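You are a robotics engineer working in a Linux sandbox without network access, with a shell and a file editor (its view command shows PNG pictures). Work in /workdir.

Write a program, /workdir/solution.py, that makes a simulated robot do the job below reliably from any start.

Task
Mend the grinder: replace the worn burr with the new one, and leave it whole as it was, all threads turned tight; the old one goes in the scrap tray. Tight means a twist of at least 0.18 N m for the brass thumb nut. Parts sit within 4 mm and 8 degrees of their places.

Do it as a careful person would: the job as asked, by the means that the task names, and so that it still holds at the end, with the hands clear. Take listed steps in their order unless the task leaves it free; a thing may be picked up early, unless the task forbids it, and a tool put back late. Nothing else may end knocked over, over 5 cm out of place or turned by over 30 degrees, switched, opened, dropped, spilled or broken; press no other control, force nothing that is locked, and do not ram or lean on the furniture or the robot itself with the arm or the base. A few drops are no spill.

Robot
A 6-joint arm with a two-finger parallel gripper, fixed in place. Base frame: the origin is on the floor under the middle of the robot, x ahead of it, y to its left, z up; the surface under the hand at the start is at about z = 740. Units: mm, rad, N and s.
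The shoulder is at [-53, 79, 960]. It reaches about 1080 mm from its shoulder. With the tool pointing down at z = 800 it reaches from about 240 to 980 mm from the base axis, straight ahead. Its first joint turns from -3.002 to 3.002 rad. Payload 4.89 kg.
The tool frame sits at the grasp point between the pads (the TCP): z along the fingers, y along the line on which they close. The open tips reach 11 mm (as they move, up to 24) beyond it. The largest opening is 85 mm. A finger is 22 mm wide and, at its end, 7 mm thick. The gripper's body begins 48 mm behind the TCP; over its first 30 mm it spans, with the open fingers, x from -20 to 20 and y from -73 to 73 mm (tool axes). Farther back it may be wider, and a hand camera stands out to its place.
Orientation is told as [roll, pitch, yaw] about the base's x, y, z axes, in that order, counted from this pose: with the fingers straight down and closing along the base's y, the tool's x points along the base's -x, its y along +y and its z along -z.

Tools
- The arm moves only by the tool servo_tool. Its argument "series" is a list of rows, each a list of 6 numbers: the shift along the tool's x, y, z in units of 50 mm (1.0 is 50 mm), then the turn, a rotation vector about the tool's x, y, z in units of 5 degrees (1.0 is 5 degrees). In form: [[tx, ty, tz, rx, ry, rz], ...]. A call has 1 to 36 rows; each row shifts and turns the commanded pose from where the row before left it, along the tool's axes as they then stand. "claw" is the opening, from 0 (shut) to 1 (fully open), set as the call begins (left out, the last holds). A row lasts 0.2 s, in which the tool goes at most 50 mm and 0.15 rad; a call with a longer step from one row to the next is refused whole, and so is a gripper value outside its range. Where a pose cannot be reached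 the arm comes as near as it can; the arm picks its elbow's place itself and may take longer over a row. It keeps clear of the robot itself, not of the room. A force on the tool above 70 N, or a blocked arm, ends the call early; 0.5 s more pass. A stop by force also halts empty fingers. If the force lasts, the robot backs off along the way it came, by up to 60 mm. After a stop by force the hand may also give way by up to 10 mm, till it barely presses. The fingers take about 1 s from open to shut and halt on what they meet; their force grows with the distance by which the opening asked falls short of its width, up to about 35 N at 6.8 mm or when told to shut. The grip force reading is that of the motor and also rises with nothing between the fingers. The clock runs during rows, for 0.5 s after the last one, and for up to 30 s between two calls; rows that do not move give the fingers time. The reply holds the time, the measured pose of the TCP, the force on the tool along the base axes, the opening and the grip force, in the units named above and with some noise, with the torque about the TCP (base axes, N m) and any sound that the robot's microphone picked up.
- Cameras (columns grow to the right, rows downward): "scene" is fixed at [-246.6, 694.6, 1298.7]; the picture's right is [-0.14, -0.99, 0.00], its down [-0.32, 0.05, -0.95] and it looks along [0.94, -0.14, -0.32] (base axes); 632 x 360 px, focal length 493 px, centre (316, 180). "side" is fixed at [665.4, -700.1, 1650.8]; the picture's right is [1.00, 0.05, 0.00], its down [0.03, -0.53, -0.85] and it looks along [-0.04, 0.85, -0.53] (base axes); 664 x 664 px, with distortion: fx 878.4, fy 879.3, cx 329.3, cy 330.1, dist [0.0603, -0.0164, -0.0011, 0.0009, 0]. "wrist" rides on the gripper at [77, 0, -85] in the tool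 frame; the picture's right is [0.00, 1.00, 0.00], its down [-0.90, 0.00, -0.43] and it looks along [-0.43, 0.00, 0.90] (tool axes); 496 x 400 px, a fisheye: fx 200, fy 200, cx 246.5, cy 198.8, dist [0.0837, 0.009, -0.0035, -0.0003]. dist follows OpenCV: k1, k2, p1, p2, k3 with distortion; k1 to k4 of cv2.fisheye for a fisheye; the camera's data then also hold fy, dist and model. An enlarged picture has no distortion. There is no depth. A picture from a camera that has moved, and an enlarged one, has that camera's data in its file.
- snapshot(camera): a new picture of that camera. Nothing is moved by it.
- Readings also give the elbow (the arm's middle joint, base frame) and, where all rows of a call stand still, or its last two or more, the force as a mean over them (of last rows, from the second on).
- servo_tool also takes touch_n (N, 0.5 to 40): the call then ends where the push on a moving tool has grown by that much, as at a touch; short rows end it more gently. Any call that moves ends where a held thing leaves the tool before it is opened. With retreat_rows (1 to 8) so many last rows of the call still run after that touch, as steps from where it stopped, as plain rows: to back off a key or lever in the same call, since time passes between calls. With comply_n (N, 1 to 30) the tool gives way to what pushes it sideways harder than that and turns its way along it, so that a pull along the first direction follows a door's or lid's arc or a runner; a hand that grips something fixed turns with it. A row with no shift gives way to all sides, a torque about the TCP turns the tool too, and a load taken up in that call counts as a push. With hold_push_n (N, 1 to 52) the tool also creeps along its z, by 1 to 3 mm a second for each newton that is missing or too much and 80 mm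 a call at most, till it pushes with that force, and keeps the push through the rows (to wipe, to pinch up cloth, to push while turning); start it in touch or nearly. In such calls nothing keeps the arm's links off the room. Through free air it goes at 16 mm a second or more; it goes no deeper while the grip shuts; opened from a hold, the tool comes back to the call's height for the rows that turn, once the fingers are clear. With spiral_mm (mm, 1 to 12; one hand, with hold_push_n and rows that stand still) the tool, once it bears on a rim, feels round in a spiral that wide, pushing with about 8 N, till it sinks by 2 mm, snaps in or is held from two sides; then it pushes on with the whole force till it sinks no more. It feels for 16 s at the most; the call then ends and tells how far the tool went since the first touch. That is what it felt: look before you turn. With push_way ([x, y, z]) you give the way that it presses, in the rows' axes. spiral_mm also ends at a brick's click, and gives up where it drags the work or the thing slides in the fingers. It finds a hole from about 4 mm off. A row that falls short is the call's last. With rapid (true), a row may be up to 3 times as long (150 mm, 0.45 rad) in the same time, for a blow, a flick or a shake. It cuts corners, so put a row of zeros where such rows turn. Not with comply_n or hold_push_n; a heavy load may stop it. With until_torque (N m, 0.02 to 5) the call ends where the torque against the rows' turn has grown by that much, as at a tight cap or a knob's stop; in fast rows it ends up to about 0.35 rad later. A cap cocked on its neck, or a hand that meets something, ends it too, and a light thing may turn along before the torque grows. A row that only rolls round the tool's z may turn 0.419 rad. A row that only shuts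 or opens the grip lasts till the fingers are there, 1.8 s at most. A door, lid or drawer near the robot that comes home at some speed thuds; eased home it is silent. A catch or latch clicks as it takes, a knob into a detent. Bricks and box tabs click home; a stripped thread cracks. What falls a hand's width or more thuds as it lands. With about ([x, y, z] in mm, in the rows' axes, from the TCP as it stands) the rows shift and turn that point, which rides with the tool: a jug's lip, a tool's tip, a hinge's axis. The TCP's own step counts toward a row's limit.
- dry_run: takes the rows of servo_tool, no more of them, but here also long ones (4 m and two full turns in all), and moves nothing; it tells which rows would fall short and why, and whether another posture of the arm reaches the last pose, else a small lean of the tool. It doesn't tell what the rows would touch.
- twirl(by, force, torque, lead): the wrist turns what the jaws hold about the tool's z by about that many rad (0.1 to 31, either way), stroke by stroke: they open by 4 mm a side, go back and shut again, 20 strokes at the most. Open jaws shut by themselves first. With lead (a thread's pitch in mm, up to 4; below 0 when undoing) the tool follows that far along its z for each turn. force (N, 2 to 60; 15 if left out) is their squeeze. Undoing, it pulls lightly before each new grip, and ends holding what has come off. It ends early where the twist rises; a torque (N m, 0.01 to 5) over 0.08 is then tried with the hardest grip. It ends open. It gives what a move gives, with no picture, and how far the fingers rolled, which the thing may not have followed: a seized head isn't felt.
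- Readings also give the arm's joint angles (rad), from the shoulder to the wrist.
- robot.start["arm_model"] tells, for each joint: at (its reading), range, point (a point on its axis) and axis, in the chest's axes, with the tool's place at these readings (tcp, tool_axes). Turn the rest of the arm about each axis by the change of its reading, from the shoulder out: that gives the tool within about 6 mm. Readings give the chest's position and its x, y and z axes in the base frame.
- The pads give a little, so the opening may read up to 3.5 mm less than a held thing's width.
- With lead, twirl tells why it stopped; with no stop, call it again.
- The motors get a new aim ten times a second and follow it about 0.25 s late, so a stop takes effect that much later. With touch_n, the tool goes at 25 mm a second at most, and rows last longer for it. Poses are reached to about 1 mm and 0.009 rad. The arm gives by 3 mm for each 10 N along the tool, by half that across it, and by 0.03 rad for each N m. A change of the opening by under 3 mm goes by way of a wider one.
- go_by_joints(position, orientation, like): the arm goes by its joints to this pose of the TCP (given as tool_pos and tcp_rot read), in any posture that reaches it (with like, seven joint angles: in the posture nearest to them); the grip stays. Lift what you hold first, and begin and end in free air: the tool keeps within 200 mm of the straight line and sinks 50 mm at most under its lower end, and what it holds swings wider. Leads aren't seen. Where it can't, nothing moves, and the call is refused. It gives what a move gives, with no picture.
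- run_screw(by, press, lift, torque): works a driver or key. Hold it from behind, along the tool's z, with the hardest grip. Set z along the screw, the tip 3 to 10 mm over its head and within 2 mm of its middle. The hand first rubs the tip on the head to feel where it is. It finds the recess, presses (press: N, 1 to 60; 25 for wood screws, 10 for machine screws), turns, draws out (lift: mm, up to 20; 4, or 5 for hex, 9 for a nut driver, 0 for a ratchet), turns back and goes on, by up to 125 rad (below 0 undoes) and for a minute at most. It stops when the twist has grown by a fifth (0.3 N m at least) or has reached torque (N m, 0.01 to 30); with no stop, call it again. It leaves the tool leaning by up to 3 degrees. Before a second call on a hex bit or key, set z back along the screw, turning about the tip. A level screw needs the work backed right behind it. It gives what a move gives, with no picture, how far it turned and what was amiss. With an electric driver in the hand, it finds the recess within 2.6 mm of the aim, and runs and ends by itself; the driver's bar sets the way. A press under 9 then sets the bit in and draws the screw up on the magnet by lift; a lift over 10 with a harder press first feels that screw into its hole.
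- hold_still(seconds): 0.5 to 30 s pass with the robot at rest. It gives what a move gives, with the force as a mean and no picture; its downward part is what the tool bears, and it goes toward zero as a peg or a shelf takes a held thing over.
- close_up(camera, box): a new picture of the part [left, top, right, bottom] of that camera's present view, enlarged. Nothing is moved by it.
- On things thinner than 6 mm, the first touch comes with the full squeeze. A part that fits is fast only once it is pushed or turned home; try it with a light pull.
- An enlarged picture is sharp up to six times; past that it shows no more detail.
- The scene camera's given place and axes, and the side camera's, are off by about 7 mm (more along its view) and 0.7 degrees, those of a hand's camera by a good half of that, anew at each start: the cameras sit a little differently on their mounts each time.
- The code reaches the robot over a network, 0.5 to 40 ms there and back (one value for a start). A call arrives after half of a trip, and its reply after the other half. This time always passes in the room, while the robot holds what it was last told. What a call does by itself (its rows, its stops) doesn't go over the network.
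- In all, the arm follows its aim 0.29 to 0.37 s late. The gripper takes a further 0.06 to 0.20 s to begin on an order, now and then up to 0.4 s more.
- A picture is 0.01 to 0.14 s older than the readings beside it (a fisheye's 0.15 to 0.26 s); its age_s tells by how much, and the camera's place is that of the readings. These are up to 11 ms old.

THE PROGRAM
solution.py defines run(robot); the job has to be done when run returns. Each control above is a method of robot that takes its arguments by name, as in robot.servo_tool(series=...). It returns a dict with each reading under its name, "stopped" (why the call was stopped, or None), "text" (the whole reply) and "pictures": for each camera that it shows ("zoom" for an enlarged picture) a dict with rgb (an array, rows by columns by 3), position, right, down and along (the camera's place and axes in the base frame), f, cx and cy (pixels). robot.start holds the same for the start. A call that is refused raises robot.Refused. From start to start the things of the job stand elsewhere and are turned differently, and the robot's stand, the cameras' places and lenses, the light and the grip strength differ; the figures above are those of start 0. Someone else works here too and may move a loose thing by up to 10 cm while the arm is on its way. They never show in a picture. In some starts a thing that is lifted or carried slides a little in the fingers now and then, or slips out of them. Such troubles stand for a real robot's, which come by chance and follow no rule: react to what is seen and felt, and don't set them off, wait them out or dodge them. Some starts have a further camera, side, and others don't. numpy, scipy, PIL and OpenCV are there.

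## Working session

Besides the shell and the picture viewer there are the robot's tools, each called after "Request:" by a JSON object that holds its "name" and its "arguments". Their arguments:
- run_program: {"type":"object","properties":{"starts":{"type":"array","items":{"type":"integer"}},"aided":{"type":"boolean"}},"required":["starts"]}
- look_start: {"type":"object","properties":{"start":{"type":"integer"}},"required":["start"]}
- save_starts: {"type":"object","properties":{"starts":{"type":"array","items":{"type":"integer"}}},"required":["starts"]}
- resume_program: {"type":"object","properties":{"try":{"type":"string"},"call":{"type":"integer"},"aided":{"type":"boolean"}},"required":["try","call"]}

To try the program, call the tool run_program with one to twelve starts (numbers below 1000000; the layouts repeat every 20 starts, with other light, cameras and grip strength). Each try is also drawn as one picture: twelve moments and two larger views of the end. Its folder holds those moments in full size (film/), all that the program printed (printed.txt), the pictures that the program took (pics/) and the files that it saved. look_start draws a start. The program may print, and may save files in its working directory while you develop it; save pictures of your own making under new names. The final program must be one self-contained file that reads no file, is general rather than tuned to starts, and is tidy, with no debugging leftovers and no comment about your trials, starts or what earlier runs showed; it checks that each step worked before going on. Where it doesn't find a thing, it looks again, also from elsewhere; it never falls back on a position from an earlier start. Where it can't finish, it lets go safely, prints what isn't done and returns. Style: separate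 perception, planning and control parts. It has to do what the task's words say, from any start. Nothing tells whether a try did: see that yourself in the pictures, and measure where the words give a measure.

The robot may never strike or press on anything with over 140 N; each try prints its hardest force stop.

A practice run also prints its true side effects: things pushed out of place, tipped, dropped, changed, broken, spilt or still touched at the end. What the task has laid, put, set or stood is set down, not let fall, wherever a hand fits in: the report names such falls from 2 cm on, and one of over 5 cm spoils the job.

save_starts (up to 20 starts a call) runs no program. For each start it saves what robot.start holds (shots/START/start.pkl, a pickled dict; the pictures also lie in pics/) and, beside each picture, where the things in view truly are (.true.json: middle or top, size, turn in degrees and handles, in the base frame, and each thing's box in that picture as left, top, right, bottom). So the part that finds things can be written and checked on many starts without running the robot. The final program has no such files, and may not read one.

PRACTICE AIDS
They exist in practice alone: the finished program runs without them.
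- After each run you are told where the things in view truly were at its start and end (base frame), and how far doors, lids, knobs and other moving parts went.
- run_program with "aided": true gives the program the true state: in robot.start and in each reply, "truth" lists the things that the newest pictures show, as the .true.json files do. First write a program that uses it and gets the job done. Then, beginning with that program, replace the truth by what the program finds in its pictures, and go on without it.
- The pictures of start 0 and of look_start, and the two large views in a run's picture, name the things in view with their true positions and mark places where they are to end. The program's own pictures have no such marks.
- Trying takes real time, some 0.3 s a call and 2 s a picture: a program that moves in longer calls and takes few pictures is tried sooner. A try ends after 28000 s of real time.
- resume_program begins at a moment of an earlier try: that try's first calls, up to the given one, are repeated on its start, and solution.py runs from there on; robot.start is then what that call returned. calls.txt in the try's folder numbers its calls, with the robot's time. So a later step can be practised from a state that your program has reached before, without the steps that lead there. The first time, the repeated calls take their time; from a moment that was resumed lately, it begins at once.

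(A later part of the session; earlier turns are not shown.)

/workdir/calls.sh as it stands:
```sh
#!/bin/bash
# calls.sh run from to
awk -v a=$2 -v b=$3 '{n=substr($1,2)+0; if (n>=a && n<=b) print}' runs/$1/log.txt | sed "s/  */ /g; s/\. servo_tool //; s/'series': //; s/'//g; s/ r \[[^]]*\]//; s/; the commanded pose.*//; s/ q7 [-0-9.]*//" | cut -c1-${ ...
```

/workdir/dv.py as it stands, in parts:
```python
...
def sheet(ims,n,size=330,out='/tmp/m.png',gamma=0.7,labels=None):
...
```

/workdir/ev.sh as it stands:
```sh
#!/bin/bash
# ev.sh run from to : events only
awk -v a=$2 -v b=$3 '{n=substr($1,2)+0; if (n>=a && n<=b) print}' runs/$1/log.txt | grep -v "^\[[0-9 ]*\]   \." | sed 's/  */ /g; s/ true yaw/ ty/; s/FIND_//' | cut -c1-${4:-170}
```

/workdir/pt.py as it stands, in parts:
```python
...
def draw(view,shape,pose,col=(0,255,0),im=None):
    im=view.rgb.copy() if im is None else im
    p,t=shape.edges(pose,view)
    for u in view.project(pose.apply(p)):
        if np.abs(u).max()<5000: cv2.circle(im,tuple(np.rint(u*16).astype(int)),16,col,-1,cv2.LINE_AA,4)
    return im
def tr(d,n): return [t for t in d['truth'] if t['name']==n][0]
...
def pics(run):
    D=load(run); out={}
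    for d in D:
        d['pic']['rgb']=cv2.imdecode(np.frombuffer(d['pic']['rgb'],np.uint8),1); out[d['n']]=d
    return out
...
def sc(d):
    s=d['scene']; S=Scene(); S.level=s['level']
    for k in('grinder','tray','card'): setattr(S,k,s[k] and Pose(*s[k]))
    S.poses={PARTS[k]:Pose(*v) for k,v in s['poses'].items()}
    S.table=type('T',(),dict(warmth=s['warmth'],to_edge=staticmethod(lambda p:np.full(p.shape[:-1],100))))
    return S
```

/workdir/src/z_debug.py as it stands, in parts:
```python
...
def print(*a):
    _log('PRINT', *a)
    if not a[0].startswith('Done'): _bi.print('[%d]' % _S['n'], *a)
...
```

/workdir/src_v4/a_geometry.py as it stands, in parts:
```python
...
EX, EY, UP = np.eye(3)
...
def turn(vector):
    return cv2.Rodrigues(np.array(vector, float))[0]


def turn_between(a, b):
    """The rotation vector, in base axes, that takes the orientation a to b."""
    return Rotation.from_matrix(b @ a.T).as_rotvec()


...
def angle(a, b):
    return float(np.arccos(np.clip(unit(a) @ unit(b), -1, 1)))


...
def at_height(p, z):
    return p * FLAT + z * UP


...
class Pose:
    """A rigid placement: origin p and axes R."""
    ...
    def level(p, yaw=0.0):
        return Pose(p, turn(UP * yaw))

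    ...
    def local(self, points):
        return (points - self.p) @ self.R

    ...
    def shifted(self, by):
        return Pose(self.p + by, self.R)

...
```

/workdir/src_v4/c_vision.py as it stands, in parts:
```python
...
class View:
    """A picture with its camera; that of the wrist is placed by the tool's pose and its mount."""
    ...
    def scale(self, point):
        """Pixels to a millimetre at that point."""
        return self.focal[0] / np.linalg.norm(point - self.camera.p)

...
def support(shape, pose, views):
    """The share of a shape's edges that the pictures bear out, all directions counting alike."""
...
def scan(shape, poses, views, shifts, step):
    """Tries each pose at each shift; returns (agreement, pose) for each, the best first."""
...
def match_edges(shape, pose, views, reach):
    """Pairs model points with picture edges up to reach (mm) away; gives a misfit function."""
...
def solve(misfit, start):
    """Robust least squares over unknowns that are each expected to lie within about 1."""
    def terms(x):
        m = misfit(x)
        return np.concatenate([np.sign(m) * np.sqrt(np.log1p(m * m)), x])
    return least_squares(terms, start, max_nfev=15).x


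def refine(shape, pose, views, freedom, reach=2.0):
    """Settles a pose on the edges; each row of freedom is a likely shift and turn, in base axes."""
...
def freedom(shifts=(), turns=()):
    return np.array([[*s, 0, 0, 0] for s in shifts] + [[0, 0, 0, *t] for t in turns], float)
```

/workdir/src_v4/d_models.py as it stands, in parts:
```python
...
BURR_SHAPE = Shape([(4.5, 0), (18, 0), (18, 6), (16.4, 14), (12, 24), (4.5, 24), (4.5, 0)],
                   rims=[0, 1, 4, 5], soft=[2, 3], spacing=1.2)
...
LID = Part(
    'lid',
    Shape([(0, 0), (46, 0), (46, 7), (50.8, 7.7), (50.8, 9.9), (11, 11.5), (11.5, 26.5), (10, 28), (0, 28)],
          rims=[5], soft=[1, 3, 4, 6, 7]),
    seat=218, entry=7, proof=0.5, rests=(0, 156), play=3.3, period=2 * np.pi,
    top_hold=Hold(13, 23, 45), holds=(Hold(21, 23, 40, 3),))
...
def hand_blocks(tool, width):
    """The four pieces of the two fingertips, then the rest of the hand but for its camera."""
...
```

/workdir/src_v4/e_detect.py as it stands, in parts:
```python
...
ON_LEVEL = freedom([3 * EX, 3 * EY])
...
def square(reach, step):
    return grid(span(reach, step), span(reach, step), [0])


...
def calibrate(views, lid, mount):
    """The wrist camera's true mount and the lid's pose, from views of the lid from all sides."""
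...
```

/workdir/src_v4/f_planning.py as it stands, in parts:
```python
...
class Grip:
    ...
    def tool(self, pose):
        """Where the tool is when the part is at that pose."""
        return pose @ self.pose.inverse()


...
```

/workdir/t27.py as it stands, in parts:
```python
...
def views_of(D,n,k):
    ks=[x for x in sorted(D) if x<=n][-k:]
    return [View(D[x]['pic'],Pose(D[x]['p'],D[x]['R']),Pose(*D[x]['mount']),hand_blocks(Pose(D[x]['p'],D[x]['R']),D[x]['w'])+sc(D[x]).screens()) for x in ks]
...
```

Request:
{"name": "run_program", "arguments": {"starts": [128,129,130,131,132,133,134,135], "aided": true}}

```text
start 128: the program ran to its end; ended at 1283 s after 450 calls; force stops 0; side effects: none; picture: runs/028_start128/film.png
truly, at the start (base frame, mm): new burr middle [516.0, 215.0, 752.0], turned 1.0 degrees; ring carrier middle [654.0, 350.0, 874.0], turned -45.0 degrees; hopper gasket middle [654.0, 350.0, 874.0], turned -45.0 degrees; grinder hopper middle [654.0, 350.0, 922.0], turned -45.0 degrees; grinder lid middle [654.0, 350.0, 972.0], turned -45.0 degrees; scrap tray top [909.0, 180.0, 744.0], turned -45.0 degrees
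truly, at the end (base frame, mm): new burr middle [654.0, 351.0, 867.0], turned 2.0 degrees; ring carrier middle [653.0, 350.0, 874.0], turned -45.0 degrees; hopper gasket middle [654.0, 351.0, 874.0], turned -46.0 degrees; grinder hopper middle [654.0, 349.0, 922.0], turned -46.0 degrees; grinder lid middle [653.0, 350.0, 972.0], turned -46.0 degrees; worn burr middle [909.0, 180.0, 756.0], turned -64.0 degrees; scrap tray top [909.0, 180.0, 744.0], turned -45.0 degrees
[82] Trying again: dropped by the harness.
[328] Trying again: dropped by the harness.
[353] Trying again: dropped by the harness.
[416] Trying again: dropped by the harness.

start 129: the program ran to its end; ended at 440 s after 229 calls; force stops 0; side effects: none; picture: runs/028_start129/film.png
truly, at the start (base frame, mm): new burr middle [331.0, 313.0, 752.0], turned 107.0 degrees; ring carrier middle [548.0, 456.0, 874.0], turned -45.0 degrees; hopper gasket middle [548.0, 456.0, 874.0], turned -45.0 degrees; grinder hopper middle [548.0, 456.0, 922.0], turned -45.0 degrees; grinder lid middle [548.0, 456.0, 972.0], turned -45.0 degrees; scrap tray top [803.0, 287.0, 744.0], turned -45.0 degrees
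truly, at the end (base frame, mm): new burr middle [331.0, 313.0, 752.0], turned 107.0 degrees; bean auger middle [548.0, 456.0, 885.0], turned -45.0 degrees; ring carrier middle [548.0, 456.0, 874.0], turned -45.0 degrees; hopper gasket middle [548.0, 456.0, 874.0], turned -45.0 degrees; grinder hopper middle [548.0, 456.0, 922.0], turned -45.0 degrees; grinder lid middle [455.0, 533.0, 754.0], turned -33.0 degrees; brass thumb nut middle [548.0, 456.0, 898.0], turned -45.0 degrees; worn burr middle [548.0, 456.0, 867.0], turned -45.0 degrees; scrap tray top [803.0, 287.0, 744.0], turned -45.0 degrees; coffee grinder middle [527.0, 435.0, 821.0], turned -45.0 degrees
[44] Trying again: dropped by the harness.
[67] Trying again: there is no clear way to take the hopper.
[92] Trying again: there is no clear way to take the hopper.
[100] Trying again: there is no clear way to take the hopper.
[108] Trying again: there is no clear way to take the hopper.
[116] Trying again: there is no clear way to take the hopper.
[124] Trying again: there is no clear way to take the hopper.
[132] Trying again: there is no clear way to take the hopper.
[140] Trying again: there is no clear way to take the hopper.
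[148] Trying again: there is no clear way to take the hopper.
[156] Trying again: there is no clear way to take the hopper.
[164] Trying again: there is no clear way to take the hopper.
[172] Trying again: there is no clear way to take the hopper.
[180] Trying again: there is no clear way to take the hopper.
[188] Trying again: there is no clear way to take the hopper.
[196] Trying again: there is no clear way to take the hopper.
[204] Trying again: there is no clear way to take the hopper.
[212] Trying again: there is no clear way to take the hopper.
[220] Trying again: there is no clear way to take the hopper.
[228] Trying again: there is no clear way to take the hopper.
[228] Stopped: 20 attempts have failed. Not done: take off the lid; take off the hopper; take off the ring carrier; take off the thumb nut; take off the auger; put the worn burr in the scrap tray; fit the new burr; fit the auger; fit the thumb nut; fit the ring carrier; fit the hopper; fit the lid.

start 130: the program ran to its end; ended at 1256 s after 444 calls; force stops 0; side effects: none; picture: runs/028_start130/film.png
truly, at the start (base frame, mm): new burr middle [292.0, 376.0, 752.0], turned 147.0 degrees; ring carrier middle [548.0, 456.0, 874.0], turned -45.0 degrees; hopper gasket middle [548.0, 456.0, 874.0], turned -45.0 degrees; grinder hopper middle [548.0, 456.0, 922.0], turned -45.0 degrees; grinder lid middle [548.0, 456.0, 972.0], turned -45.0 degrees; scrap tray top [803.0, 287.0, 744.0], turned -45.0 degrees
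truly, at the end (base frame, mm): new burr middle [548.0, 456.0, 867.0], turned 139.0 degrees; ring carrier middle [548.0, 457.0, 874.0], turned -46.0 degrees; hopper gasket middle [548.0, 457.0, 874.0], turned -46.0 degrees; grinder hopper middle [547.0, 458.0, 922.0], turned -48.0 degrees; grinder lid middle [548.0, 457.0, 972.0], turned -50.0 degrees; worn burr middle [802.0, 286.0, 756.0], turned -72.0 degrees; scrap tray top [803.0, 287.0, 744.0], turned -45.0 degrees; coffee grinder middle [527.0, 435.0, 821.0], turned -45.0 degrees
[335] Trying again: dropped by the harness.
[360] Trying again: dropped by the harness.
[385] Trying again: dropped by the harness.
[410] Trying again: dropped by the harness.

start 131: the program ran to its end; ended at 499 s after 247 calls; force stops 0; side effects: none; picture: runs/028_start131/film.png
truly, at the start (base frame, mm): new burr middle [302.0, 560.0, 752.0], turned 135.0 degrees; ring carrier middle [583.0, 491.0, 874.0], turned -45.0 degrees; hopper gasket middle [583.0, 491.0, 874.0], turned -45.0 degrees; grinder hopper middle [583.0, 491.0, 922.0], turned -45.0 degrees; grinder lid middle [583.0, 491.0, 972.0], turned -45.0 degrees; scrap tray top [838.0, 322.0, 744.0], turned -45.0 degrees; coffee grinder middle [563.0, 471.0, 821.0], turned -45.0 degrees
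truly, at the end (base frame, mm): new burr middle [302.0, 560.0, 752.0], turned 135.0 degrees; bean auger middle [583.0, 491.0, 885.0], turned -45.0 degrees; ring carrier middle [583.0, 491.0, 874.0], turned -45.0 degrees; hopper gasket middle [583.0, 491.0, 874.0], turned -45.0 degrees; grinder hopper middle [583.0, 491.0, 922.0], turned -45.0 degrees; grinder lid middle [770.0, 140.0, 754.0], turned 21.0 degrees; brass thumb nut middle [583.0, 491.0, 898.0], turned -45.0 degrees; worn burr middle [583.0, 491.0, 867.0], turned -45.0 degrees; scrap tray top [838.0, 322.0, 744.0], turned -45.0 degrees
[44] Trying again: dropped by the harness.
[70] Trying again: dropped by the harness.
[93] Trying again: there is no clear way to take the hopper.
[118] Trying again: there is no clear way to take the hopper.
[126] Trying again: there is no clear way to take the hopper.
[134] Trying again: there is no clear way to take the hopper.
[142] Trying again: there is no clear way to take the hopper.
[150] Trying again: there is no clear way to take the hopper.
[158] Trying again: there is no clear way to take the hopper.
[166] Trying again: there is no clear way to take the hopper.
[174] Trying again: there is no clear way to take the hopper.
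[182] Trying again: there is no clear way to take the hopper.
[190] Trying again: there is no clear way to take the hopper.
[198] Trying again: there is no clear way to take the hopper.
[206] Trying again: there is no clear way to take the hopper.
[214] Trying again: there is no clear way to take the hopper.
[222] Trying again: there is no clear way to take the hopper.
[230] Trying again: there is no clear way to take the hopper.
[238] Trying again: there is no clear way to take the hopper.
[246] Trying again: there is no clear way to take the hopper.
[246] Stopped: 20 attempts have failed. Not done: take off the lid; take off the hopper; take off the ring carrier; take off the thumb nut; take off the auger; put the worn burr in the scrap tray; fit the new burr; fit the auger; fit the thumb nut; fit the ring carrier; fit the hopper; fit the lid.

start 132: the program ran to its end; ended at 1236 s after 428 calls; force stops 0; side effects: none; picture: runs/028_start132/film.png
truly, at the start (base frame, mm): new burr middle [619.0, 589.0, 752.0], turned 97.0 degrees; ring carrier middle [548.0, 456.0, 874.0], turned -45.0 degrees; hopper gasket middle [548.0, 456.0, 874.0], turned -45.0 degrees; grinder hopper middle [548.0, 456.0, 922.0], turned -45.0 degrees; grinder lid middle [548.0, 456.0, 972.0], turned -45.0 degrees; scrap tray top [803.0, 287.0, 744.0], turned -45.0 degrees
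truly, at the end (base frame, mm): new burr middle [549.0, 456.0, 867.0], turned 23.0 degrees; ring carrier middle [548.0, 455.0, 874.0], turned -45.0 degrees; hopper gasket middle [548.0, 455.0, 874.0], turned -45.0 degrees; grinder hopper middle [548.0, 456.0, 922.0], turned 124.0 degrees; grinder lid middle [547.0, 456.0, 972.0], turned -46.0 degrees; worn burr middle [802.0, 287.0, 756.0], turned -46.0 degrees; scrap tray top [803.0, 287.0, 744.0], turned -45.0 degrees; coffee grinder middle [527.0, 435.0, 821.0], turned -45.0 degrees
[44] Trying again: dropped by the harness.
[89] Trying again: dropped by the harness.
[110] Trying again: the arm fell short of its pose.
[343] Trying again: dropped by the harness.

start 133: the program ran to its end; ended at 806 s after 284 calls; force stops 0; side effects: none; picture: runs/028_start133/film.png
truly, at the start (base frame, mm): new burr middle [742.0, 546.0, 752.0], turned 80.0 degrees; ring carrier middle [654.0, 421.0, 874.0], turned -45.0 degrees; hopper gasket middle [654.0, 421.0, 874.0], turned -45.0 degrees; grinder hopper middle [654.0, 421.0, 922.0], turned -45.0 degrees; grinder lid middle [654.0, 421.0, 972.0], turned -45.0 degrees; scrap tray top [909.0, 251.0, 744.0], turned -45.0 degrees
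truly, at the end (base frame, mm): new burr middle [742.0, 546.0, 752.0], turned 80.0 degrees; ring carrier middle [654.0, 421.0, 874.0], turned -45.0 degrees; hopper gasket middle [654.0, 421.0, 874.0], turned -45.0 degrees; grinder hopper middle [654.0, 421.0, 922.0], turned -45.0 degrees; grinder lid middle [654.0, 421.0, 972.0], turned -45.0 degrees; scrap tray top [909.0, 251.0, 744.0], turned -45.0 degrees
[283] Stopped: the new burr is not to be seen. Not done: look the table over; take off the lid; take off the hopper; take off the ring carrier; take off the thumb nut; take off the auger; put the worn burr in the scrap tray; fit the new burr; fit the auger; fit the thumb nut; fit the ring carrier; fit the hopper; fit the lid.

start 134: the program ran to its end; ended at 1582 s after 556 calls; force stops 0; side effects: none; picture: runs/028_start134/film.png
truly, at the start (base frame, mm): new burr middle [556.0, -48.0, 752.0], turned -91.0 degrees; ring carrier middle [660.0, -165.0, 874.0], turned -90.0 degrees; hopper gasket middle [660.0, -165.0, 874.0], turned -90.0 degrees; grinder hopper middle [660.0, -165.0, 922.0], turned -90.0 degrees; grinder lid middle [660.0, -165.0, 972.0], turned -90.0 degrees; scrap tray top [720.0, -465.0, 744.0], turned -90.0 degrees
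truly, at the end (base frame, mm): new burr middle [659.0, -165.0, 867.0], turned -102.0 degrees; ring carrier middle [660.0, -165.0, 874.0], turned -90.0 degrees; hopper gasket middle [660.0, -164.0, 874.0], turned -90.0 degrees; grinder hopper middle [661.0, -164.0, 922.0], turned -86.0 degrees; grinder lid middle [661.0, -165.0, 972.0], turned -90.0 degrees; worn burr middle [720.0, -465.0, 756.0], turned -102.0 degrees; scrap tray top [720.0, -465.0, 744.0], turned -90.0 degrees; coffee grinder middle [630.0, -165.0, 821.0], turned -90.0 degrees
[63] Trying again: dropped by the harness.
[89] Trying again: dropped by the harness.
[212] Trying again: the part slipped out of the fingers.
[310] Trying again: the part slipped out of the fingers.
[432] Trying again: dropped by the harness.
[483] Trying again: dropped by the harness.

start 135: the program ran to its end; ended at 1241 s after 442 calls; force stops 0; side effects: none; picture: runs/028_start135/film.png
truly, at the start (base frame, mm): new burr middle [449.0, 296.0, 752.0], turned -35.0 degrees; ring carrier middle [619.0, 385.0, 874.0], turned -45.0 degrees; hopper gasket middle [619.0, 385.0, 874.0], turned -45.0 degrees; grinder hopper middle [619.0, 385.0, 922.0], turned -45.0 degrees; grinder lid middle [619.0, 385.0, 972.0], turned -45.0 degrees; scrap tray top [873.0, 216.0, 744.0], turned -45.0 degrees
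truly, at the end (base frame, mm): new burr middle [619.0, 385.0, 867.0], turned -20.0 degrees; ring carrier middle [619.0, 386.0, 874.0], turned -45.0 degrees; hopper gasket middle [618.0, 386.0, 874.0], turned -45.0 degrees; grinder hopper middle [619.0, 385.0, 922.0], turned -44.0 degrees; grinder lid middle [619.0, 386.0, 972.0], turned -45.0 degrees; worn burr middle [873.0, 216.0, 756.0], turned -65.0 degrees; scrap tray top [873.0, 216.0, 744.0], turned -45.0 degrees
[82] Trying again: dropped by the harness.
[316] Trying again: dropped by the harness.
[343] Trying again: dropped by the harness.
[368] Trying again: dropped by the harness.
```

```bash
cd /workdir; ./ev.sh 028_start129 40 100 175; echo; ./ev.sh 028_start133 0 110 175 | grep -v FIXTURE; echo; ./ev.sh 028_start132 85 165 175;  ./calls.sh 028_start132 108 112 300
```

```text
[43 97] DROP lid foot 202 over table, in grinder frame [-121.68 -8.25 202.08]
[44 98] PRINT Trying again: dropped by the harness.
[54 121] ANYHOW lid v4 at [ 0. 0. 182.] reach 62 q 0.65 G[ -1. 0. 217.] [547.76 457.73 970.99] yaw -171.2 tilt 177.1 ERR [ 92.77 -75.97 203. ] ty -33.0 tilt 0 (@54)
[63 146] ANYHOW lid v4 at [ -1. 0. 217.] reach 16 q 0.54 G[ 1. -1. 218.] [547.95 454.63 971.34] yaw -41.0 tilt 177.4 ERR [ 92.91 -77.74 203.36] ty -33.0 tilt 0 (@63)
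[63 146] PICKUP lid top None
[63 146] PICKUP lid any None
[67 158] PART hopper v2 q 0.70 [547.88 456.22 879.76] yaw -44.6 tilt 0.0 ERR [-0.12 0.22 0.26] ty -45.0 tilt 0 (@67)
[67 158] PICKUP hopper top None
[67 158] PICKUP hopper any None
[67 158] PRINT Trying again: there is no clear way to take the hopper.
[71 165] PART lid v2 q 0.42 [548.02 454.41 971.34] yaw 35.7 tilt 177.4 ERR [ 92.98 -77.96 203.36] ty -33.0 tilt 0 (@71)
[79 185] ANYHOW lid v4 at [ 0. 0. 182.] reach 62 q 0.61 G[ -1. 0. 217.] [547.21 457.39 970.81] yaw -171.2 tilt 177.4 ERR [ 92.54 -76.15 202.82] ty -33.0 tilt 0 (@79)
[88 210] ANYHOW lid v4 at [ -1. 0. 217.] reach 16 q 0.54 G[ 1. -1. 217.] [548.02 454.84 970.9 ] yaw -41.1 tilt 177.7 ERR [ 92.94 -77.61 202.91] ty -33.0 tilt 0 (@88)
[88 210] PICKUP lid top None
[88 210] PICKUP lid any None
[92 221] PART hopper v2 q 0.70 [547.92 456.12 879.76] yaw -44.6 tilt 0.0 ERR [-0.08 0.12 0.26] ty -45.0 tilt 0 (@92)
[92 221] PICKUP hopper top None
[92 221] PICKUP hopper any None
[92 221] PRINT Trying again: there is no clear way to take the hopper.
[96 228] PART lid v2 q 0.59 [549.25 456.82 970.98] yaw 35.8 tilt 176.6 ERR [ 93.57 -76.67 203.01] ty -33.0 tilt 0 (@96)
[96 228] PICKUP lid top None
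[96 228] PICKUP lid any None
[100 233] PART hopper v2 q 0.73 [548.01 456.12 879.76] yaw -44.6 tilt 0.0 ERR [0.01 0.12 0.26] ty -45.0 tilt 0 (@100)
[100 233] PICKUP hopper top None
[100 233] PICKUP hopper any None
[100 233] PRINT Trying again: there is no clear way to take the hopper.

[15 26] CALIBRATE mount [ 74.47 -1.54 -80.2 ] lid [653.91 420.94 958.04] q 0.93 ERR [-0.09 -0.06 0.04] ty -45.0 tilt 0 (@15)
[15 26] MOVE_GRINDER [653.91 420.94 740.04] yaw -44.5 tilt 0.0
[23 52] STRANGE_SPOTS [array([745., 555.])]
[31 74] ANYHOW new burr v4 at [-29. 160. 19.] reach 21 q 0.41 G[-25. 151. 13.] [741.1 546.29 741.37] yaw 0.0 tilt 4.4 ERR [-0. 0.47 1.34] ty 80.0 tilt 0 (@31)
[33 83] STRANGE_SPOTS [array([741., 548.])]
[41 101] ANYHOW new burr v4 at [-27. 152. 19.] reach 21 q 0.40 G[-24. 151. 13.] [742.43 544.27 740.94] yaw -0.7 tilt 5.6 ERR [ 0.65 -0.57 0.88] ty 80.0 tilt 0 (@41)
[43 111] STRANGE_SPOTS []
[45 115] STRANGE_SPOTS []
[47 119] STRANGE_SPOTS []
[49 126] STRANGE_SPOTS []
[59 154] STRANGE_SPOTS [array([745., 554.])]
[67 174] ANYHOW new burr v4 at [-28. 159. 19.] reach 21 q 0.40 G[-25. 151. 13.] [740.63 546.26 740.88] yaw 0.0 tilt 5.5 ERR [-0.23 0.38 0.82] ty 80.0 tilt 0 (@67)
[69 182] STRANGE_SPOTS [array([741., 548.])]
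[77 201] ANYHOW new burr v4 at [-27. 152. 19.] reach 21 q 0.41 G[-25. 151. 13.] [740.52 546.15 740.92] yaw 0.0 tilt 5.9 ERR [-0.24 0.26 0.86] ty 80.0 tilt 0 (@77)
[79 210] STRANGE_SPOTS []
[81 215] STRANGE_SPOTS []
[83 219] STRANGE_SPOTS []
[85 226] STRANGE_SPOTS []
[93 243] ANYHOW new burr v4 at [ 0. 0. 148.] reach 62 q 0.27 G[ 36. -38. 163.] [651.11 377.21 910.82] yaw 22.0 tilt 131.1 ERR [ -89.11 -177.66 150.94] ty 80.0 tilt 0 (@93)
[102 271] ANYHOW new burr v4 at [296. 55. 19.] reach 62 q 0.28 G[257. 91. 30.] [893.36 299.38 763.41] yaw -15.9 tilt 57.3 ERR [ 159.26 -240.31 17.89] ty 80.0 tilt 0 (@102)

[88 204] DROP hopper foot 162 over table, in grinder frame [ 59.55 -32.25 161.76]
[89 205] PRINT Trying again: dropped by the harness.
[99 225] ANYHOW hopper v4 at [ 0. 0. 182.] reach 62 q 0.28 G[ 17. 2. 161.] [530.88 475.43 903.84] yaw 49.4 tilt 94.3 ERR [-115.98 -5.36 119.65] ty 105.0 tilt 68 (@99)
[101 235] STRANGE_SPOTS [array([691., 460.])]
[109 253] ANYHOW hopper v4 at [100. 103. 41.] reach 34 q 0.45 G[96. 86. 41.] [638.71 439.82 764.67] yaw -29.7 tilt 68.3 ERR [-0.2 -0.74 -0.62] ty 105.0 tilt 68 (@109)
[109 253] PICKUP hopper top None
[109 253] PICKUP hopper any ('[730.03 413.77 794.36] yaw -151.9 tilt 149.3', 4, 'choice', 0)
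[110 266] PRINT Trying again: the arm fell short of its pose.
[114 271] PART hopper v2 q 0.53 [638.75 440.28 764.67] yaw -66.7 tilt 68.3 ERR [-0.17 -0.26 -0.62] ty 105.0 tilt 68 (@114)
[114 271] PICKUP hopper top None
[114 271] PICKUP hopper any ('[730.08 414.28 794.36] yaw -151.8 tilt 149.3', 4, 'choice', 0)
[121 294] IN_HAND hopper q 0.43 slid [-0.95 -0.9 2.1 ] tipped 2.0 spin -0.4 ERR [ 3.63 -0.17 -3.72] ty 86.0 tilt 2 (@121)
[123 299] BRING hopper height 829.3
[130 309] PART hopper v2 q 0.65 [604.43 255.08 739.73] yaw -63.5 tilt 0.0 ERR [0.43 0.08 0.23] ty 106.0 tilt 0 (@130)
[130 309] PRINT Done: take off the hopper.
[134 315] PART ring carrier v2 q 0.77 [548. 456.52 856.73] yaw -44.8 tilt 0.0 ERR [-0. 0.52 0.23] ty -45.0 tilt 0 (@134)
[134 315] PICKUP ring carrier top ('[548. 456.52 903.53] yaw -149.8 tilt 180.0', 44, 'choice', 0)
[141 335] IN_HAND ring carrier q 0.75 slid [-2.11 -0.04 -0.14] tipped 0.0 spin 0.7 ERR [-0.11 -0.18 0.25] ty -45.0 tilt 0 (@141)
[143 340] BRING ring carrier height 786.4
[150 348] PART ring carrier v2 q 0.82 [387.49 296.25 739.73] yaw -36.3 tilt 0.0 ERR [0.49 0.25 0.23] ty -36.0 tilt 0 (@150)
[150 348] PRINT Done: take off the ring carrier.
[154 354] PART thumb nut v2 q 0.76 [548.15 456.33 890.73] yaw -44.3 tilt 0.0 ERR [0.15 0.33 0.23] ty -45.0 tilt 0 (@154)
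[154 354] MOVE_GRINDER [548.15 456.33 739.73] yaw -44.3 tilt 0.0
[154 354] PICKUP thumb nut top ('[548.15 456.33 918.44] yaw -149.3 tilt 180.0', 27, 'choice', 0)
[108 253] {17} p [721.6, 448.8, 977.4] e [ 0.24 -0.25 -0.05] F [-0.13, -0.04, 0.18] T [-0.01, 0.02, -0.01] w 85.2 0.0 
[109 253] . close_up {camera: wrist, box: [192, 128, 308, 244]} 
[109 253] FIND_ANYHOW hopper v4 at [100. 103. 41.] reach 34 q 0.45 G[96. 86. 41.] [638.71 439.82 764.67] yaw -29.7 tilt 68.3 ERR [-0.2 -0.74 -0.62] true yaw 105.0 tilt 68 (@109)
[109 253] PICKUP hopper top None
[109 253] PICKUP hopper any ([730.03 413.77 794.36] yaw -151.9 tilt 149.3, 4, choice, 0)
[110 266] {24, claw: 0.31} p [743.6, 424.2, 894.7] e [-14.94 12.28 44.19] F [-0.3, -0.7, 0.4] T [0.01, -0.01, -0.01] w 26.0 0.0 [out of reach, approached as far as the arm can: row 14 (row 14: joint 3 at its end (1 is at the shoulder); short by 4.0 mm and 0.07 rad)] cpu 9.2
[110 266] PRINT Trying again: the arm fell short of its pose.
[111 268] {12, claw: 1.0} p [664.9, 479.3, 880.5] e [0.07 0.97 0.99] F [-0.13, 0.2, 0.03] T [0.03, 0.03, -0.02] w 85.2 0.1 
[112 268] . close_up {camera: wrist, box: [148, 114, 293, 259]} 
```

```bash
cd /workdir && cat > t30.py <<'E'
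from t27 import *
D=pics('028_start133'); V=views_of(D,31,4); S=sc(D[31])
pose=Pose.level((742,546,740))
pose=refine(BURR_SHAPE,pose,V,ON_LEVEL,2); print(pose.p,support(BURR_SHAPE,pose,V),[round(support(BURR_SHAPE,pose,[v]),2) for v in V])
ims=[v.rgb for v in V]+[draw(v,BURR_SHAPE,pose) for v in V]
D=pics('028_start129'); V=views_of(D,63,4)
ims+=[v.rgb for v in V]
sheet(ims,4,size=375)
E
python3 t30.py
```

```text
[741.75 546.71 740.  ] 0.40092021891756324 [np.float64(0.28), np.float64(0.33), np.float64(0.72), np.float64(0.29)]
```

View /tmp/m.png

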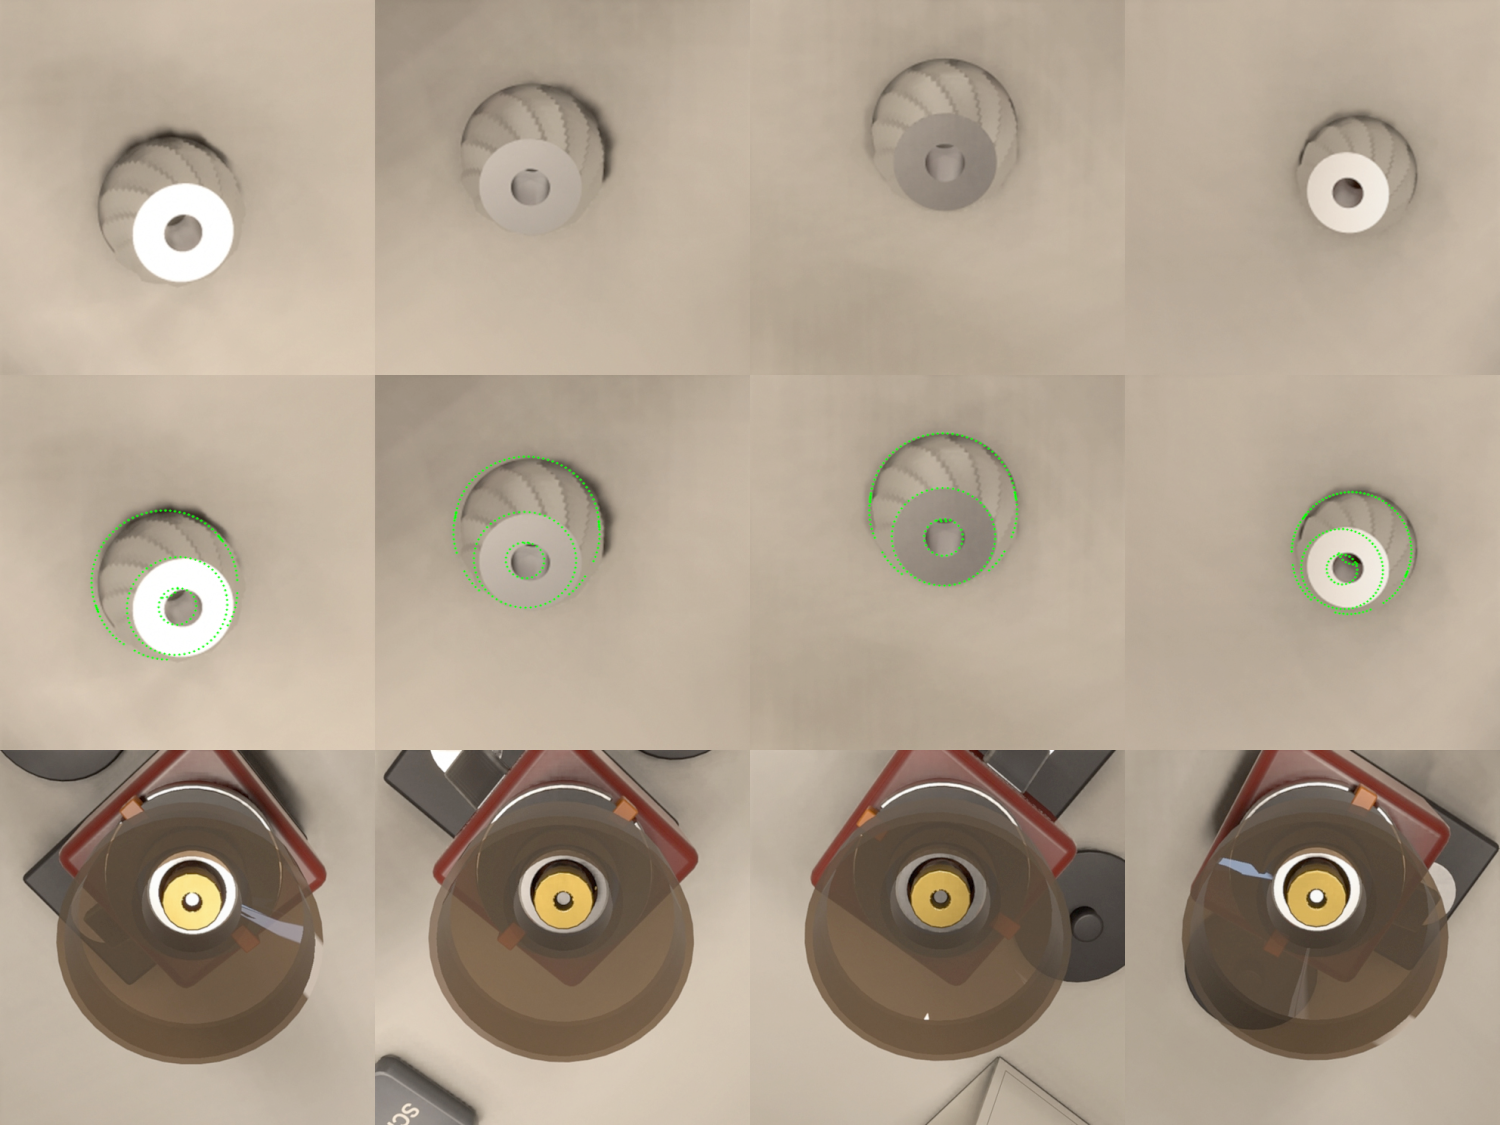

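```bash
cd /workdir && cat > t31.py <<'E'
from t27 import *
for run,n in (('028_start133',31),('025_start113',31),('025_start112',33),('026_start7',47)):
    D=pics(run); V=views_of(D,n,4); S=sc(D[n]); t=np.array(tr(D[n],'new burr')['centre'],float); P=Pose.level(at_height(t,S.level))
    m=Pose(*D[n]['mount']); m0=Pose(*D[3]['mount'])
    print(run,'mount',m.p,'given',m0.p,'rot diff deg',np.degrees(turn_between(m0.R,m.R)),'level',S.level)
    for v in V:
        p=scan(BURR_SHAPE,[P],[v],square(4,0.5),0.5)[0][1]; p=refine(BURR_SHAPE,p,[v],ON_LEVEL,1)
        print('  tool',v.tool.p,'yaw %.0f lean %.0f'%(np.degrees(v.tool.yaw),np.degrees(angle(v.tool.axis,-UP))),'dist %.0f'%np.linalg.norm(v.camera.p-P.p),'off base',(p.p-P.p)[:2],'tool',((p.p-P.p)@v.tool.R)[:2],'q %.2f'%support(BURR_SHAPE,p,[v]))
    k=[x for x in D if 4<=x<=17 and D[x]['tag']=='close_up']; V=[View(D[x]['pic'],Pose(D[x]['p'],D[x]['R']),m,hand_blocks(Pose(D[x]['p'],D[x]['R']),D[x]['w'])) for x in k]
    P=S.poses[LID]
    for v in V:
        p=refine(LID.shape,P,[v],ON_LEVEL,2)
        print('  cal yaw %.0f lean %.0f'%(np.degrees(v.tool.yaw),np.degrees(angle(v.tool.axis,-UP))),'dist %.0f'%np.linalg.norm(v.camera.p-P.p),'tool',((p.p-P.p)@v.tool.R)[:2],'q %.2f'%support(LID.shape,P,[v]))
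E
python3 t31.py; ./calls.sh 028_start133 3 16 170
```

```text
028_start133 mount [ 74.47  -1.54 -80.2 ] given [ 76.1  -0.6 -84.3] rot diff deg [-0.06  0.2  -0.48] level 740.0423870812157
  tool [707.  572.8 991.5] yaw 91 lean 11 dist 354 off base [1.18 0.19] tool [0.16 1.17] q 0.86
  tool [699.8 560.2 991.3] yaw 174 lean 0 dist 352 off base [0.34 1.92] tool [-0.13  1.95] q 0.81
  tool [737.  510.  990.5] yaw -101 lean 0 dist 349 off base [-0.6  0.8] tool [-0.67  0.74] q 0.81
  tool [ 767.1  496.  1067.6] yaw -18 lean 11 dist 431 off base [-0.24 -1.19] tool [0.13 1.19] q 0.81
  cal yaw -147 lean 0 dist 250 tool [0.09 0.03] q 0.99
  cal yaw -61 lean 0 dist 178 tool [ 0.03 -0.05] q 0.96
  cal yaw -147 lean 20 dist 177 tool [0.1  0.04] q 0.76
  cal yaw -147 lean 0 dist 179 tool [-0.06 -0.  ] q 0.96
  cal yaw 127 lean 0 dist 179 tool [0.01 0.06] q 0.95
  cal yaw 127 lean 11 dist 234 tool [-0.05 -0.09] q 0.98
025_start113 mount [ 75.78  -0.16 -80.98] given [ 77.33  -0.22 -84.35] rot diff deg [0.11 0.01 0.06] level 739.2507423664916
  tool [711.6 573.7 990.4] yaw 91 lean 12 dist 355 off base [0.01 0.09] tool [0.09 0.01] q 0.84
  tool [704.  561.2 990.1] yaw 174 lean 0 dist 351 off base [ 0.81 -0.5 ] tool [-0.86 -0.41] q 0.85
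  tool [741.4 510.9 990. ] yaw -101 lean 0 dist 350 off base [1.1  0.85] tool [-1.03 -0.92] q 0.82
  tool [ 771.4  496.5 1067.8] yaw -18 lean 12 dist 434 off base [-0.36  1.2 ] tool [-0.71 -1.03] q 0.79
  cal yaw -147 lean 0 dist 253 tool [0.06 0.02] q 0.99
  cal yaw -62 lean 0 dist 181 tool [-0.03  0.  ] q 0.94
  cal yaw -147 lean 20 dist 179 tool [0.08 0.03] q 0.76
  cal yaw -147 lean 0 dist 182 tool [-0.09 -0.08] q 0.96
  cal yaw 127 lean 0 dist 181 tool [-0.04  0.01] q 0.95
  cal yaw 127 lean 11 dist 235 tool [0.03 0.02] q 0.96
025_start112 mount [ 70.17   2.59 -76.09] given [ 77.1  -0.7 -84.4] rot diff deg [ 0.2   0.48 -0.04] level 739.7170537224988
  tool [614.9 645.1 990.6] yaw 98 lean 0 dist 350 off base [0.59 0.34] tool [0.26 0.64] q 0.90
  tool [575.3 598.3 991.2] yaw -179 lean 0 dist 347 off base [-0.66  0.22] tool [0.66 0.23] q 0.74
  tool [ 618.   524.4 1065.6] yaw -93 lean 0 dist 424 off base [-0.57 -0.82] tool [0.85 0.53] q 0.76
  tool [666.  591.1 990.5] yaw -10 lean 0 dist 347 off base [ 0.54 -0.51] tool [0.62 0.4 ] q 0.89
  cal yaw -141 lean 0 dist 247 tool [0.05 0.15] q 0.95
  cal yaw -55 lean 17 dist 208 tool [0.02 0.05] q 0.97
  cal yaw -55 lean 0 dist 174 tool [ 0.07 -0.11] q 0.93
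  cal yaw -140 lean 20 dist 173 tool [0.26 0.05] q 0.76
  cal yaw -140 lean 0 dist 174 tool [-0.17 -0.06] q 0.92
  cal yaw 134 lean 0 dist 172 tool [-0.02  0.1 ] q 0.95
  cal yaw 134 lean 12 dist 228 tool [-0.03 -0.27] q 0.85
026_start7 mount [ 86.64  -1.93 -92.82] given [ 76.7  -0.4 -82.4] rot diff deg [ 0.32 -0.02  0.01] level 740.7460866836955
  tool [285.6 514.1 851.8] yaw 115 lean 0 dist 218 off base [0.69 0.21] tool [-0.11  0.71] q 0.74
  tool [289.4 524.5 852.4] yaw -161 lean 0 dist 216 off base [0.33 0.13] tool [-0.35  0.02] q 0.77
  tool [279.6 530.3 852.4] yaw -75 lean 0 dist 218 off base [0.43 0.12] tool [-0.   -0.45] q 0.87
  tool [273.5 520.7 852.2] yaw 8 lean 0 dist 222 off base [0.39 0.09] tool [ 0.4  -0.04] q 0.80
  cal yaw -140 lean 0 dist 314 tool [-0.1   0.32] q 0.64
  cal yaw -55 lean 17 dist 232 tool [-0.05 -0.81] q 0.04
  cal yaw -55 lean 0 dist 227 tool [ 0.39 -0.45] q 0.31
  cal yaw -141 lean 20 dist 275 tool [-1.95 -0.08] q 0.58
  cal yaw -140 lean 0 dist 257 tool [-0.32  0.24] q 0.70
  cal yaw 134 lean 0 dist 219 tool [0.33 0.13] q 0.87
  cal yaw 134 lean 11 dist 269 tool [-0.14  0.56] q 0.26
[3 3] . snapshot {camera: wrist} 
[3 3] FIND_FIXTURE GRINDER_BODY q 0.58 [655.02 422.11 740. ] yaw 45.0 tilt 0.0
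[3 3] FIND_FIXTURE GRINDER_BODY q 0.54 [572.33 349.32 740. ] yaw 125.4 tilt 0.0
[3 3] FIND_FIXTURE GRINDER_BODY q 0.57 [654.98 422.05 740. ] yaw -135.2 tilt 0.0
[3 3] FIND_FIXTURE GRINDER_BODY q 0.86 [654.35 421.22 740. ] yaw -44.5 tilt 0.0
[4 9] {13} p [654.8, 421.5, 1117.0] e [ 0.45 0.28 -1. ] F [0.2, -0.28, 0.16] T [0.03, 0.0, 0.02] w 85.2 0.1 cpu 2.6
[5 9] . close_up {camera: wrist, box: [194, 120, 300, 226]} 
[6 13] {17} p [654.2, 421.3, 1039.6] e [-0.15 0.08 -0.4 ] F [-0.09, 0.11, -0.05] T [0.01, 0.01, 0.0] w 85.2 0.0 
[7 13] . close_up {camera: wrist, box: [172, 126, 322, 275]} 
[8 18] {17} p [633.4, 407.1, 1035.7] e [-0.19 -0.76 0.07] F [0.07, 0.12, -0.11] T [0.01, 0.02, -0.01] w 85.2 0.0 
[9 18] . close_up {camera: wrist, box: [173, 126, 322, 276]} 
[10 20] {8} p [654.3, 419.8, 1040.6] e [-0.05 -1.42 0.6 ] F [0.38, -0.26, 0.04] T [-0.03, -0.01, 0.0] w 85.2 0.2 
[11 20] . close_up {camera: wrist, box: [174, 126, 323, 275]} 
[12 24] {17} p [653.9, 420.8, 1040.7] e [-0.44 -0.41 0.69] F [0.17, 0.11, -0.23] T [-0.02, -0.02, 0.01] w 85.2 0.0 
[13 24] . close_up {camera: wrist, box: [173, 125, 322, 274]} 
[14 26] {7} p [668.8, 400.2, 1096.2] e [-1.03 -0.35 0.79] F [-0.17, -0.01, -0.12] T [-0.02, -0.03, 0.03] w 85.2 0.1 
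[15 26] . close_up {camera: wrist, box: [191, 121, 305, 235]} 
[15 26] CALIBRATE mount [ 74.47 -1.54 -80.2 ] lid [653.91 420.94 958.04] q 0.93 ERR [-0.09 -0.06 0.04] true yaw -45.0 tilt 0 (@15)
[15 26] MOVE_GRINDER [653.91 420.94 740.04] yaw -44.5 tilt 0.0
[16 31] {17} p [436.3, 279.6, 1159.5] e [ 1.01 -0.61 -0.54] F [-0.06, -0.13, 0.03] T [-0.03, -0.02, -0.02] w 85.2 0.1 
```

```bash
cd /workdir && cat > t32.py <<'E'
from t27 import *
for run,n in (('028_start133',31),('025_start113',31),('025_start112',33)):
    D=pics(run); B=views_of(D,n,4); S=sc(D[n]); t=np.array(tr(D[n],'new burr')['centre'],float); P=Pose.level(at_height(t,S.level))
    m=Pose(*D[n]['mount']); m0=Pose(*D[3]['mount'])
    k=[x for x in D if 4<=x<=17 and D[x]['tag']=='close_up']; V=[View(D[x]['pic'],Pose(D[x]['p'],D[x]['R']),m,hand_blocks(Pose(D[x]['p'],D[x]['R']),D[x]['w'])) for x in k]
    L=S.poses[LID]
    mb=[]
    for v in B:
        p=scan(BURR_SHAPE,[P],[v],square(4,0.5),0.5)[0][1]; p=refine(BURR_SHAPE,p,[v],ON_LEVEL,1); mb.append(match_edges(BURR_SHAPE,p,[v],0.5))
    ml=[match_edges(LID.shape,L,[v],0.5) for v in V]
    def place(x):
        T=m@Pose(3*x[:3],turn(0.006*x[3:6]))
        for v in V+B: v.camera=v.tool@T
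        return T,L.shifted(x[6:9]*[20,20,1]),P.shifted([x[9]*20,x[10]*20,x[8]])
    for wb in (0,1):
        def mis(x):
            T,l,p=place(x); return np.concatenate([f(l) for f in ml]+[f(p)*wb for f in mb])
        x=solve(mis,np.zeros(11)); x=solve(mis,x); T,l,p=place(x)
        print(run,wb,'x',x,'lid',[round(support(LID.shape,l,[v]),2) for v in V],'rms',[round(float(np.sqrt(np.mean(np.minimum(f(l)**2,4)))),2) for f in ml],'burr',[round(support(BURR_SHAPE,p,[v]),2) for v in B],[round(v.scale(l.p),1) for v in V[:2]+B[:1]])
    print('  burr tool-frame place',[v.tool.local(P.p).round() for v in B], 'box f',[v.focal[0].round() for v in V+B])
E
python3 t32.py 2>&1 | sed 's/np.float64//g; s/array//g'
```

```text
028_start133 0 x [-0.1  -0.02  0.06 -0.    0.3  -0.59  0.    0.   -0.18  0.    0.  ] lid [(0.99), (0.95), (0.79), (0.97), (0.95), (0.97)] rms [0.38, 0.42, 0.93, 0.44, 0.49, 0.5] burr [(0.29), (0.3), (0.4), (0.33)] [(3.5), (3.4), (7.4)]
028_start133 1 x [ 0.57 -0.1   0.28  0.06 -1.6   3.11 -0.    0.   -0.86  0.01  0.03] lid [(0.99), (0.95), (0.73), (0.95), (0.96), (0.97)] rms [0.43, 0.47, 1.02, 0.46, 0.5, 0.62] burr [(0.82), (0.72), (0.81), (0.81)] [(3.5), (3.4), (7.4)]
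  burr tool-frame place [([-57.,  -5., 249.]), ([-45., -10., 251.]), ([-36.,   3., 251.]), ([-77.,  11., 323.])] box f [(883.0), (614.0), (614.0), (619.0), (619.0), (820.0), (1850.0), (1850.0), (1850.0), (1850.0)]
025_start113 0 x [ 0.02 -0.01  0.01 -0.01 -0.05  0.1   0.    0.   -0.03  0.    0.  ] lid [(0.99), (0.94), (0.76), (0.96), (0.95), (0.96)] rms [0.45, 0.45, 0.9, 0.53, 0.47, 0.43] burr [(0.88), (0.37), (0.4), (0.27)] [(3.5), (3.4), (7.3)]
025_start113 1 x [-0.24  0.31 -0.12  0.62  0.71 -1.18 -0.    0.    0.44  0.02  0.01] lid [(0.85), (0.94), (0.89), (0.96), (0.95), (0.95)] rms [0.84, 0.48, 0.73, 0.56, 0.52, 0.51] burr [(0.75), (0.8), (0.82), (0.75)] [(3.5), (3.4), (7.3)]
  burr tool-frame place [([-57., -11., 248.]), ([-38., -10., 251.]), ([-34.,   5., 251.]), ([-82.,  15., 323.])] box f [(884.0), (618.0), (618.0), (620.0), (620.0), (821.0), (1850.0), (1850.0), (1850.0), (1850.0)]
025_start112 0 x [ 0.    0.    0.02  0.03 -0.01  0.03 -0.   -0.   -0.06  0.    0.  ] lid [(0.95), (0.97), (0.94), (0.78), (0.92), (0.95), (0.86)] rms [0.55, 0.46, 0.55, 0.82, 0.68, 0.45, 0.8] burr [(0.42), (0.5), (0.38), (0.45)] [(3.6), (3.6), (6.4)]
025_start112 1 x [ 0.18 -0.2   0.06 -0.49 -0.56  1.04  0.    0.   -0.13  0.   -0.01] lid [(0.97), (0.95), (0.94), (0.78), (0.91), (0.95), (0.71)] rms [0.57, 0.51, 0.54, 0.92, 0.63, 0.42, 1.04] burr [(0.9), (0.73), (0.76), (0.86)] [(3.6), (3.6), (6.4)]
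  burr tool-frame place [([-56.,  -3., 251.]), ([-44., -10., 251.]), ([-63.,   2., 326.]), ([-46.,  11., 251.])] box f [(892.0), (745.0), (613.0), (620.0), (618.0), (613.0), (820.0), (1850.0), (1850.0), (1850.0), (1850.0)]
```

```bash
cd /workdir && cat > t33.py <<'E'
from t27 import *
for run in ['025_start113','025_start112']+['028_start%d'%k for k in (128,129,130,131,132,134,135)]:
    D=pics(run); log=open('runs/%s/log.txt'%run).read()
    n=int(re.findall(r'\[(\d+) \d+\] FIND_ANYHOW new burr',log)[0]); nl=int(re.findall(r'\[(\d+) \d+\] FIND_PART lid',log)[0]); nc=int(re.findall(r'\[(\d+) \d+\] CALIBRATE',log)[0])
    S=sc(D[n]); t=np.array(tr(D[n],'new burr')['centre'],float)
    m=Pose(*D[n]['mount']); m0=Pose(*D[3]['mount'])
    k=[x for x in D if 4<=x<=nc and D[x]['tag']=='close_up']
    mkv=lambda ks,m:[View(D[x]['pic'],Pose(D[x]['p'],D[x]['R']),m,hand_blocks(Pose(D[x]['p'],D[x]['R']),D[x]['w'])) for x in ks]
    out=[]
    for ks in (k,k+[nl-2,nl]):
        T,l=calibrate(mkv(ks,m0),Pose(at_height(S.poses[LID].p,958),S.poses[LID].R),m0)
        B=mkv([n-6,n-4,n-2,n],T); P=refine(BURR_SHAPE,Pose.level(at_height(t,l.p[2]-218)),B,freedom(3*np.eye(3)),2)
        out.append('rot z %.2f q %.2f z %.1f lid %.1f'%(np.degrees(turn_between(m0.R,T.R))[2],support(BURR_SHAPE,P,B),P.p[2],l.p[2]))
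    print(run,'dist %.0f'%np.linalg.norm(B[0].camera.p-t),out)
E
python3 t33.py
```

```text
025_start113 dist 343 ['rot z 0.06 q 0.62 z 741.1 lid 957.2', 'rot z 0.02 q 0.64 z 741.2 lid 957.3']
025_start112 dist 339 ['rot z -0.04 q 0.62 z 738.5 lid 957.7', 'rot z 0.41 q 0.79 z 738.4 lid 957.7']
028_start128 dist 195 ['rot z -0.12 q 0.80 z 740.6 lid 958.3', 'rot z -0.01 q 0.78 z 740.7 lid 958.2']
028_start129 dist 199 ['rot z -0.59 q 0.87 z 739.8 lid 957.7', 'rot z -0.35 q 0.86 z 739.9 lid 957.6']
028_start130 dist 193 ['rot z 0.07 q 0.86 z 739.8 lid 957.5', 'rot z -0.06 q 0.86 z 739.8 lid 957.5']
028_start131 dist 196 ['rot z -0.33 q 0.80 z 740.5 lid 957.9', 'rot z 0.10 q 0.80 z 740.5 lid 957.9']
028_start132 dist 357 ['rot z 0.16 q 0.70 z 739.1 lid 957.7', 'rot z 0.28 q 0.76 z 739.4 lid 957.8']
028_start134 dist 204 ['rot z 0.10 q 0.87 z 740.1 lid 957.8', 'rot z -0.06 q 0.87 z 740.1 lid 957.8']
028_start135 dist 194 ['rot z -0.23 q 0.84 z 739.9 lid 957.4', 'rot z -0.34 q 0.85 z 739.8 lid 957.4']
```

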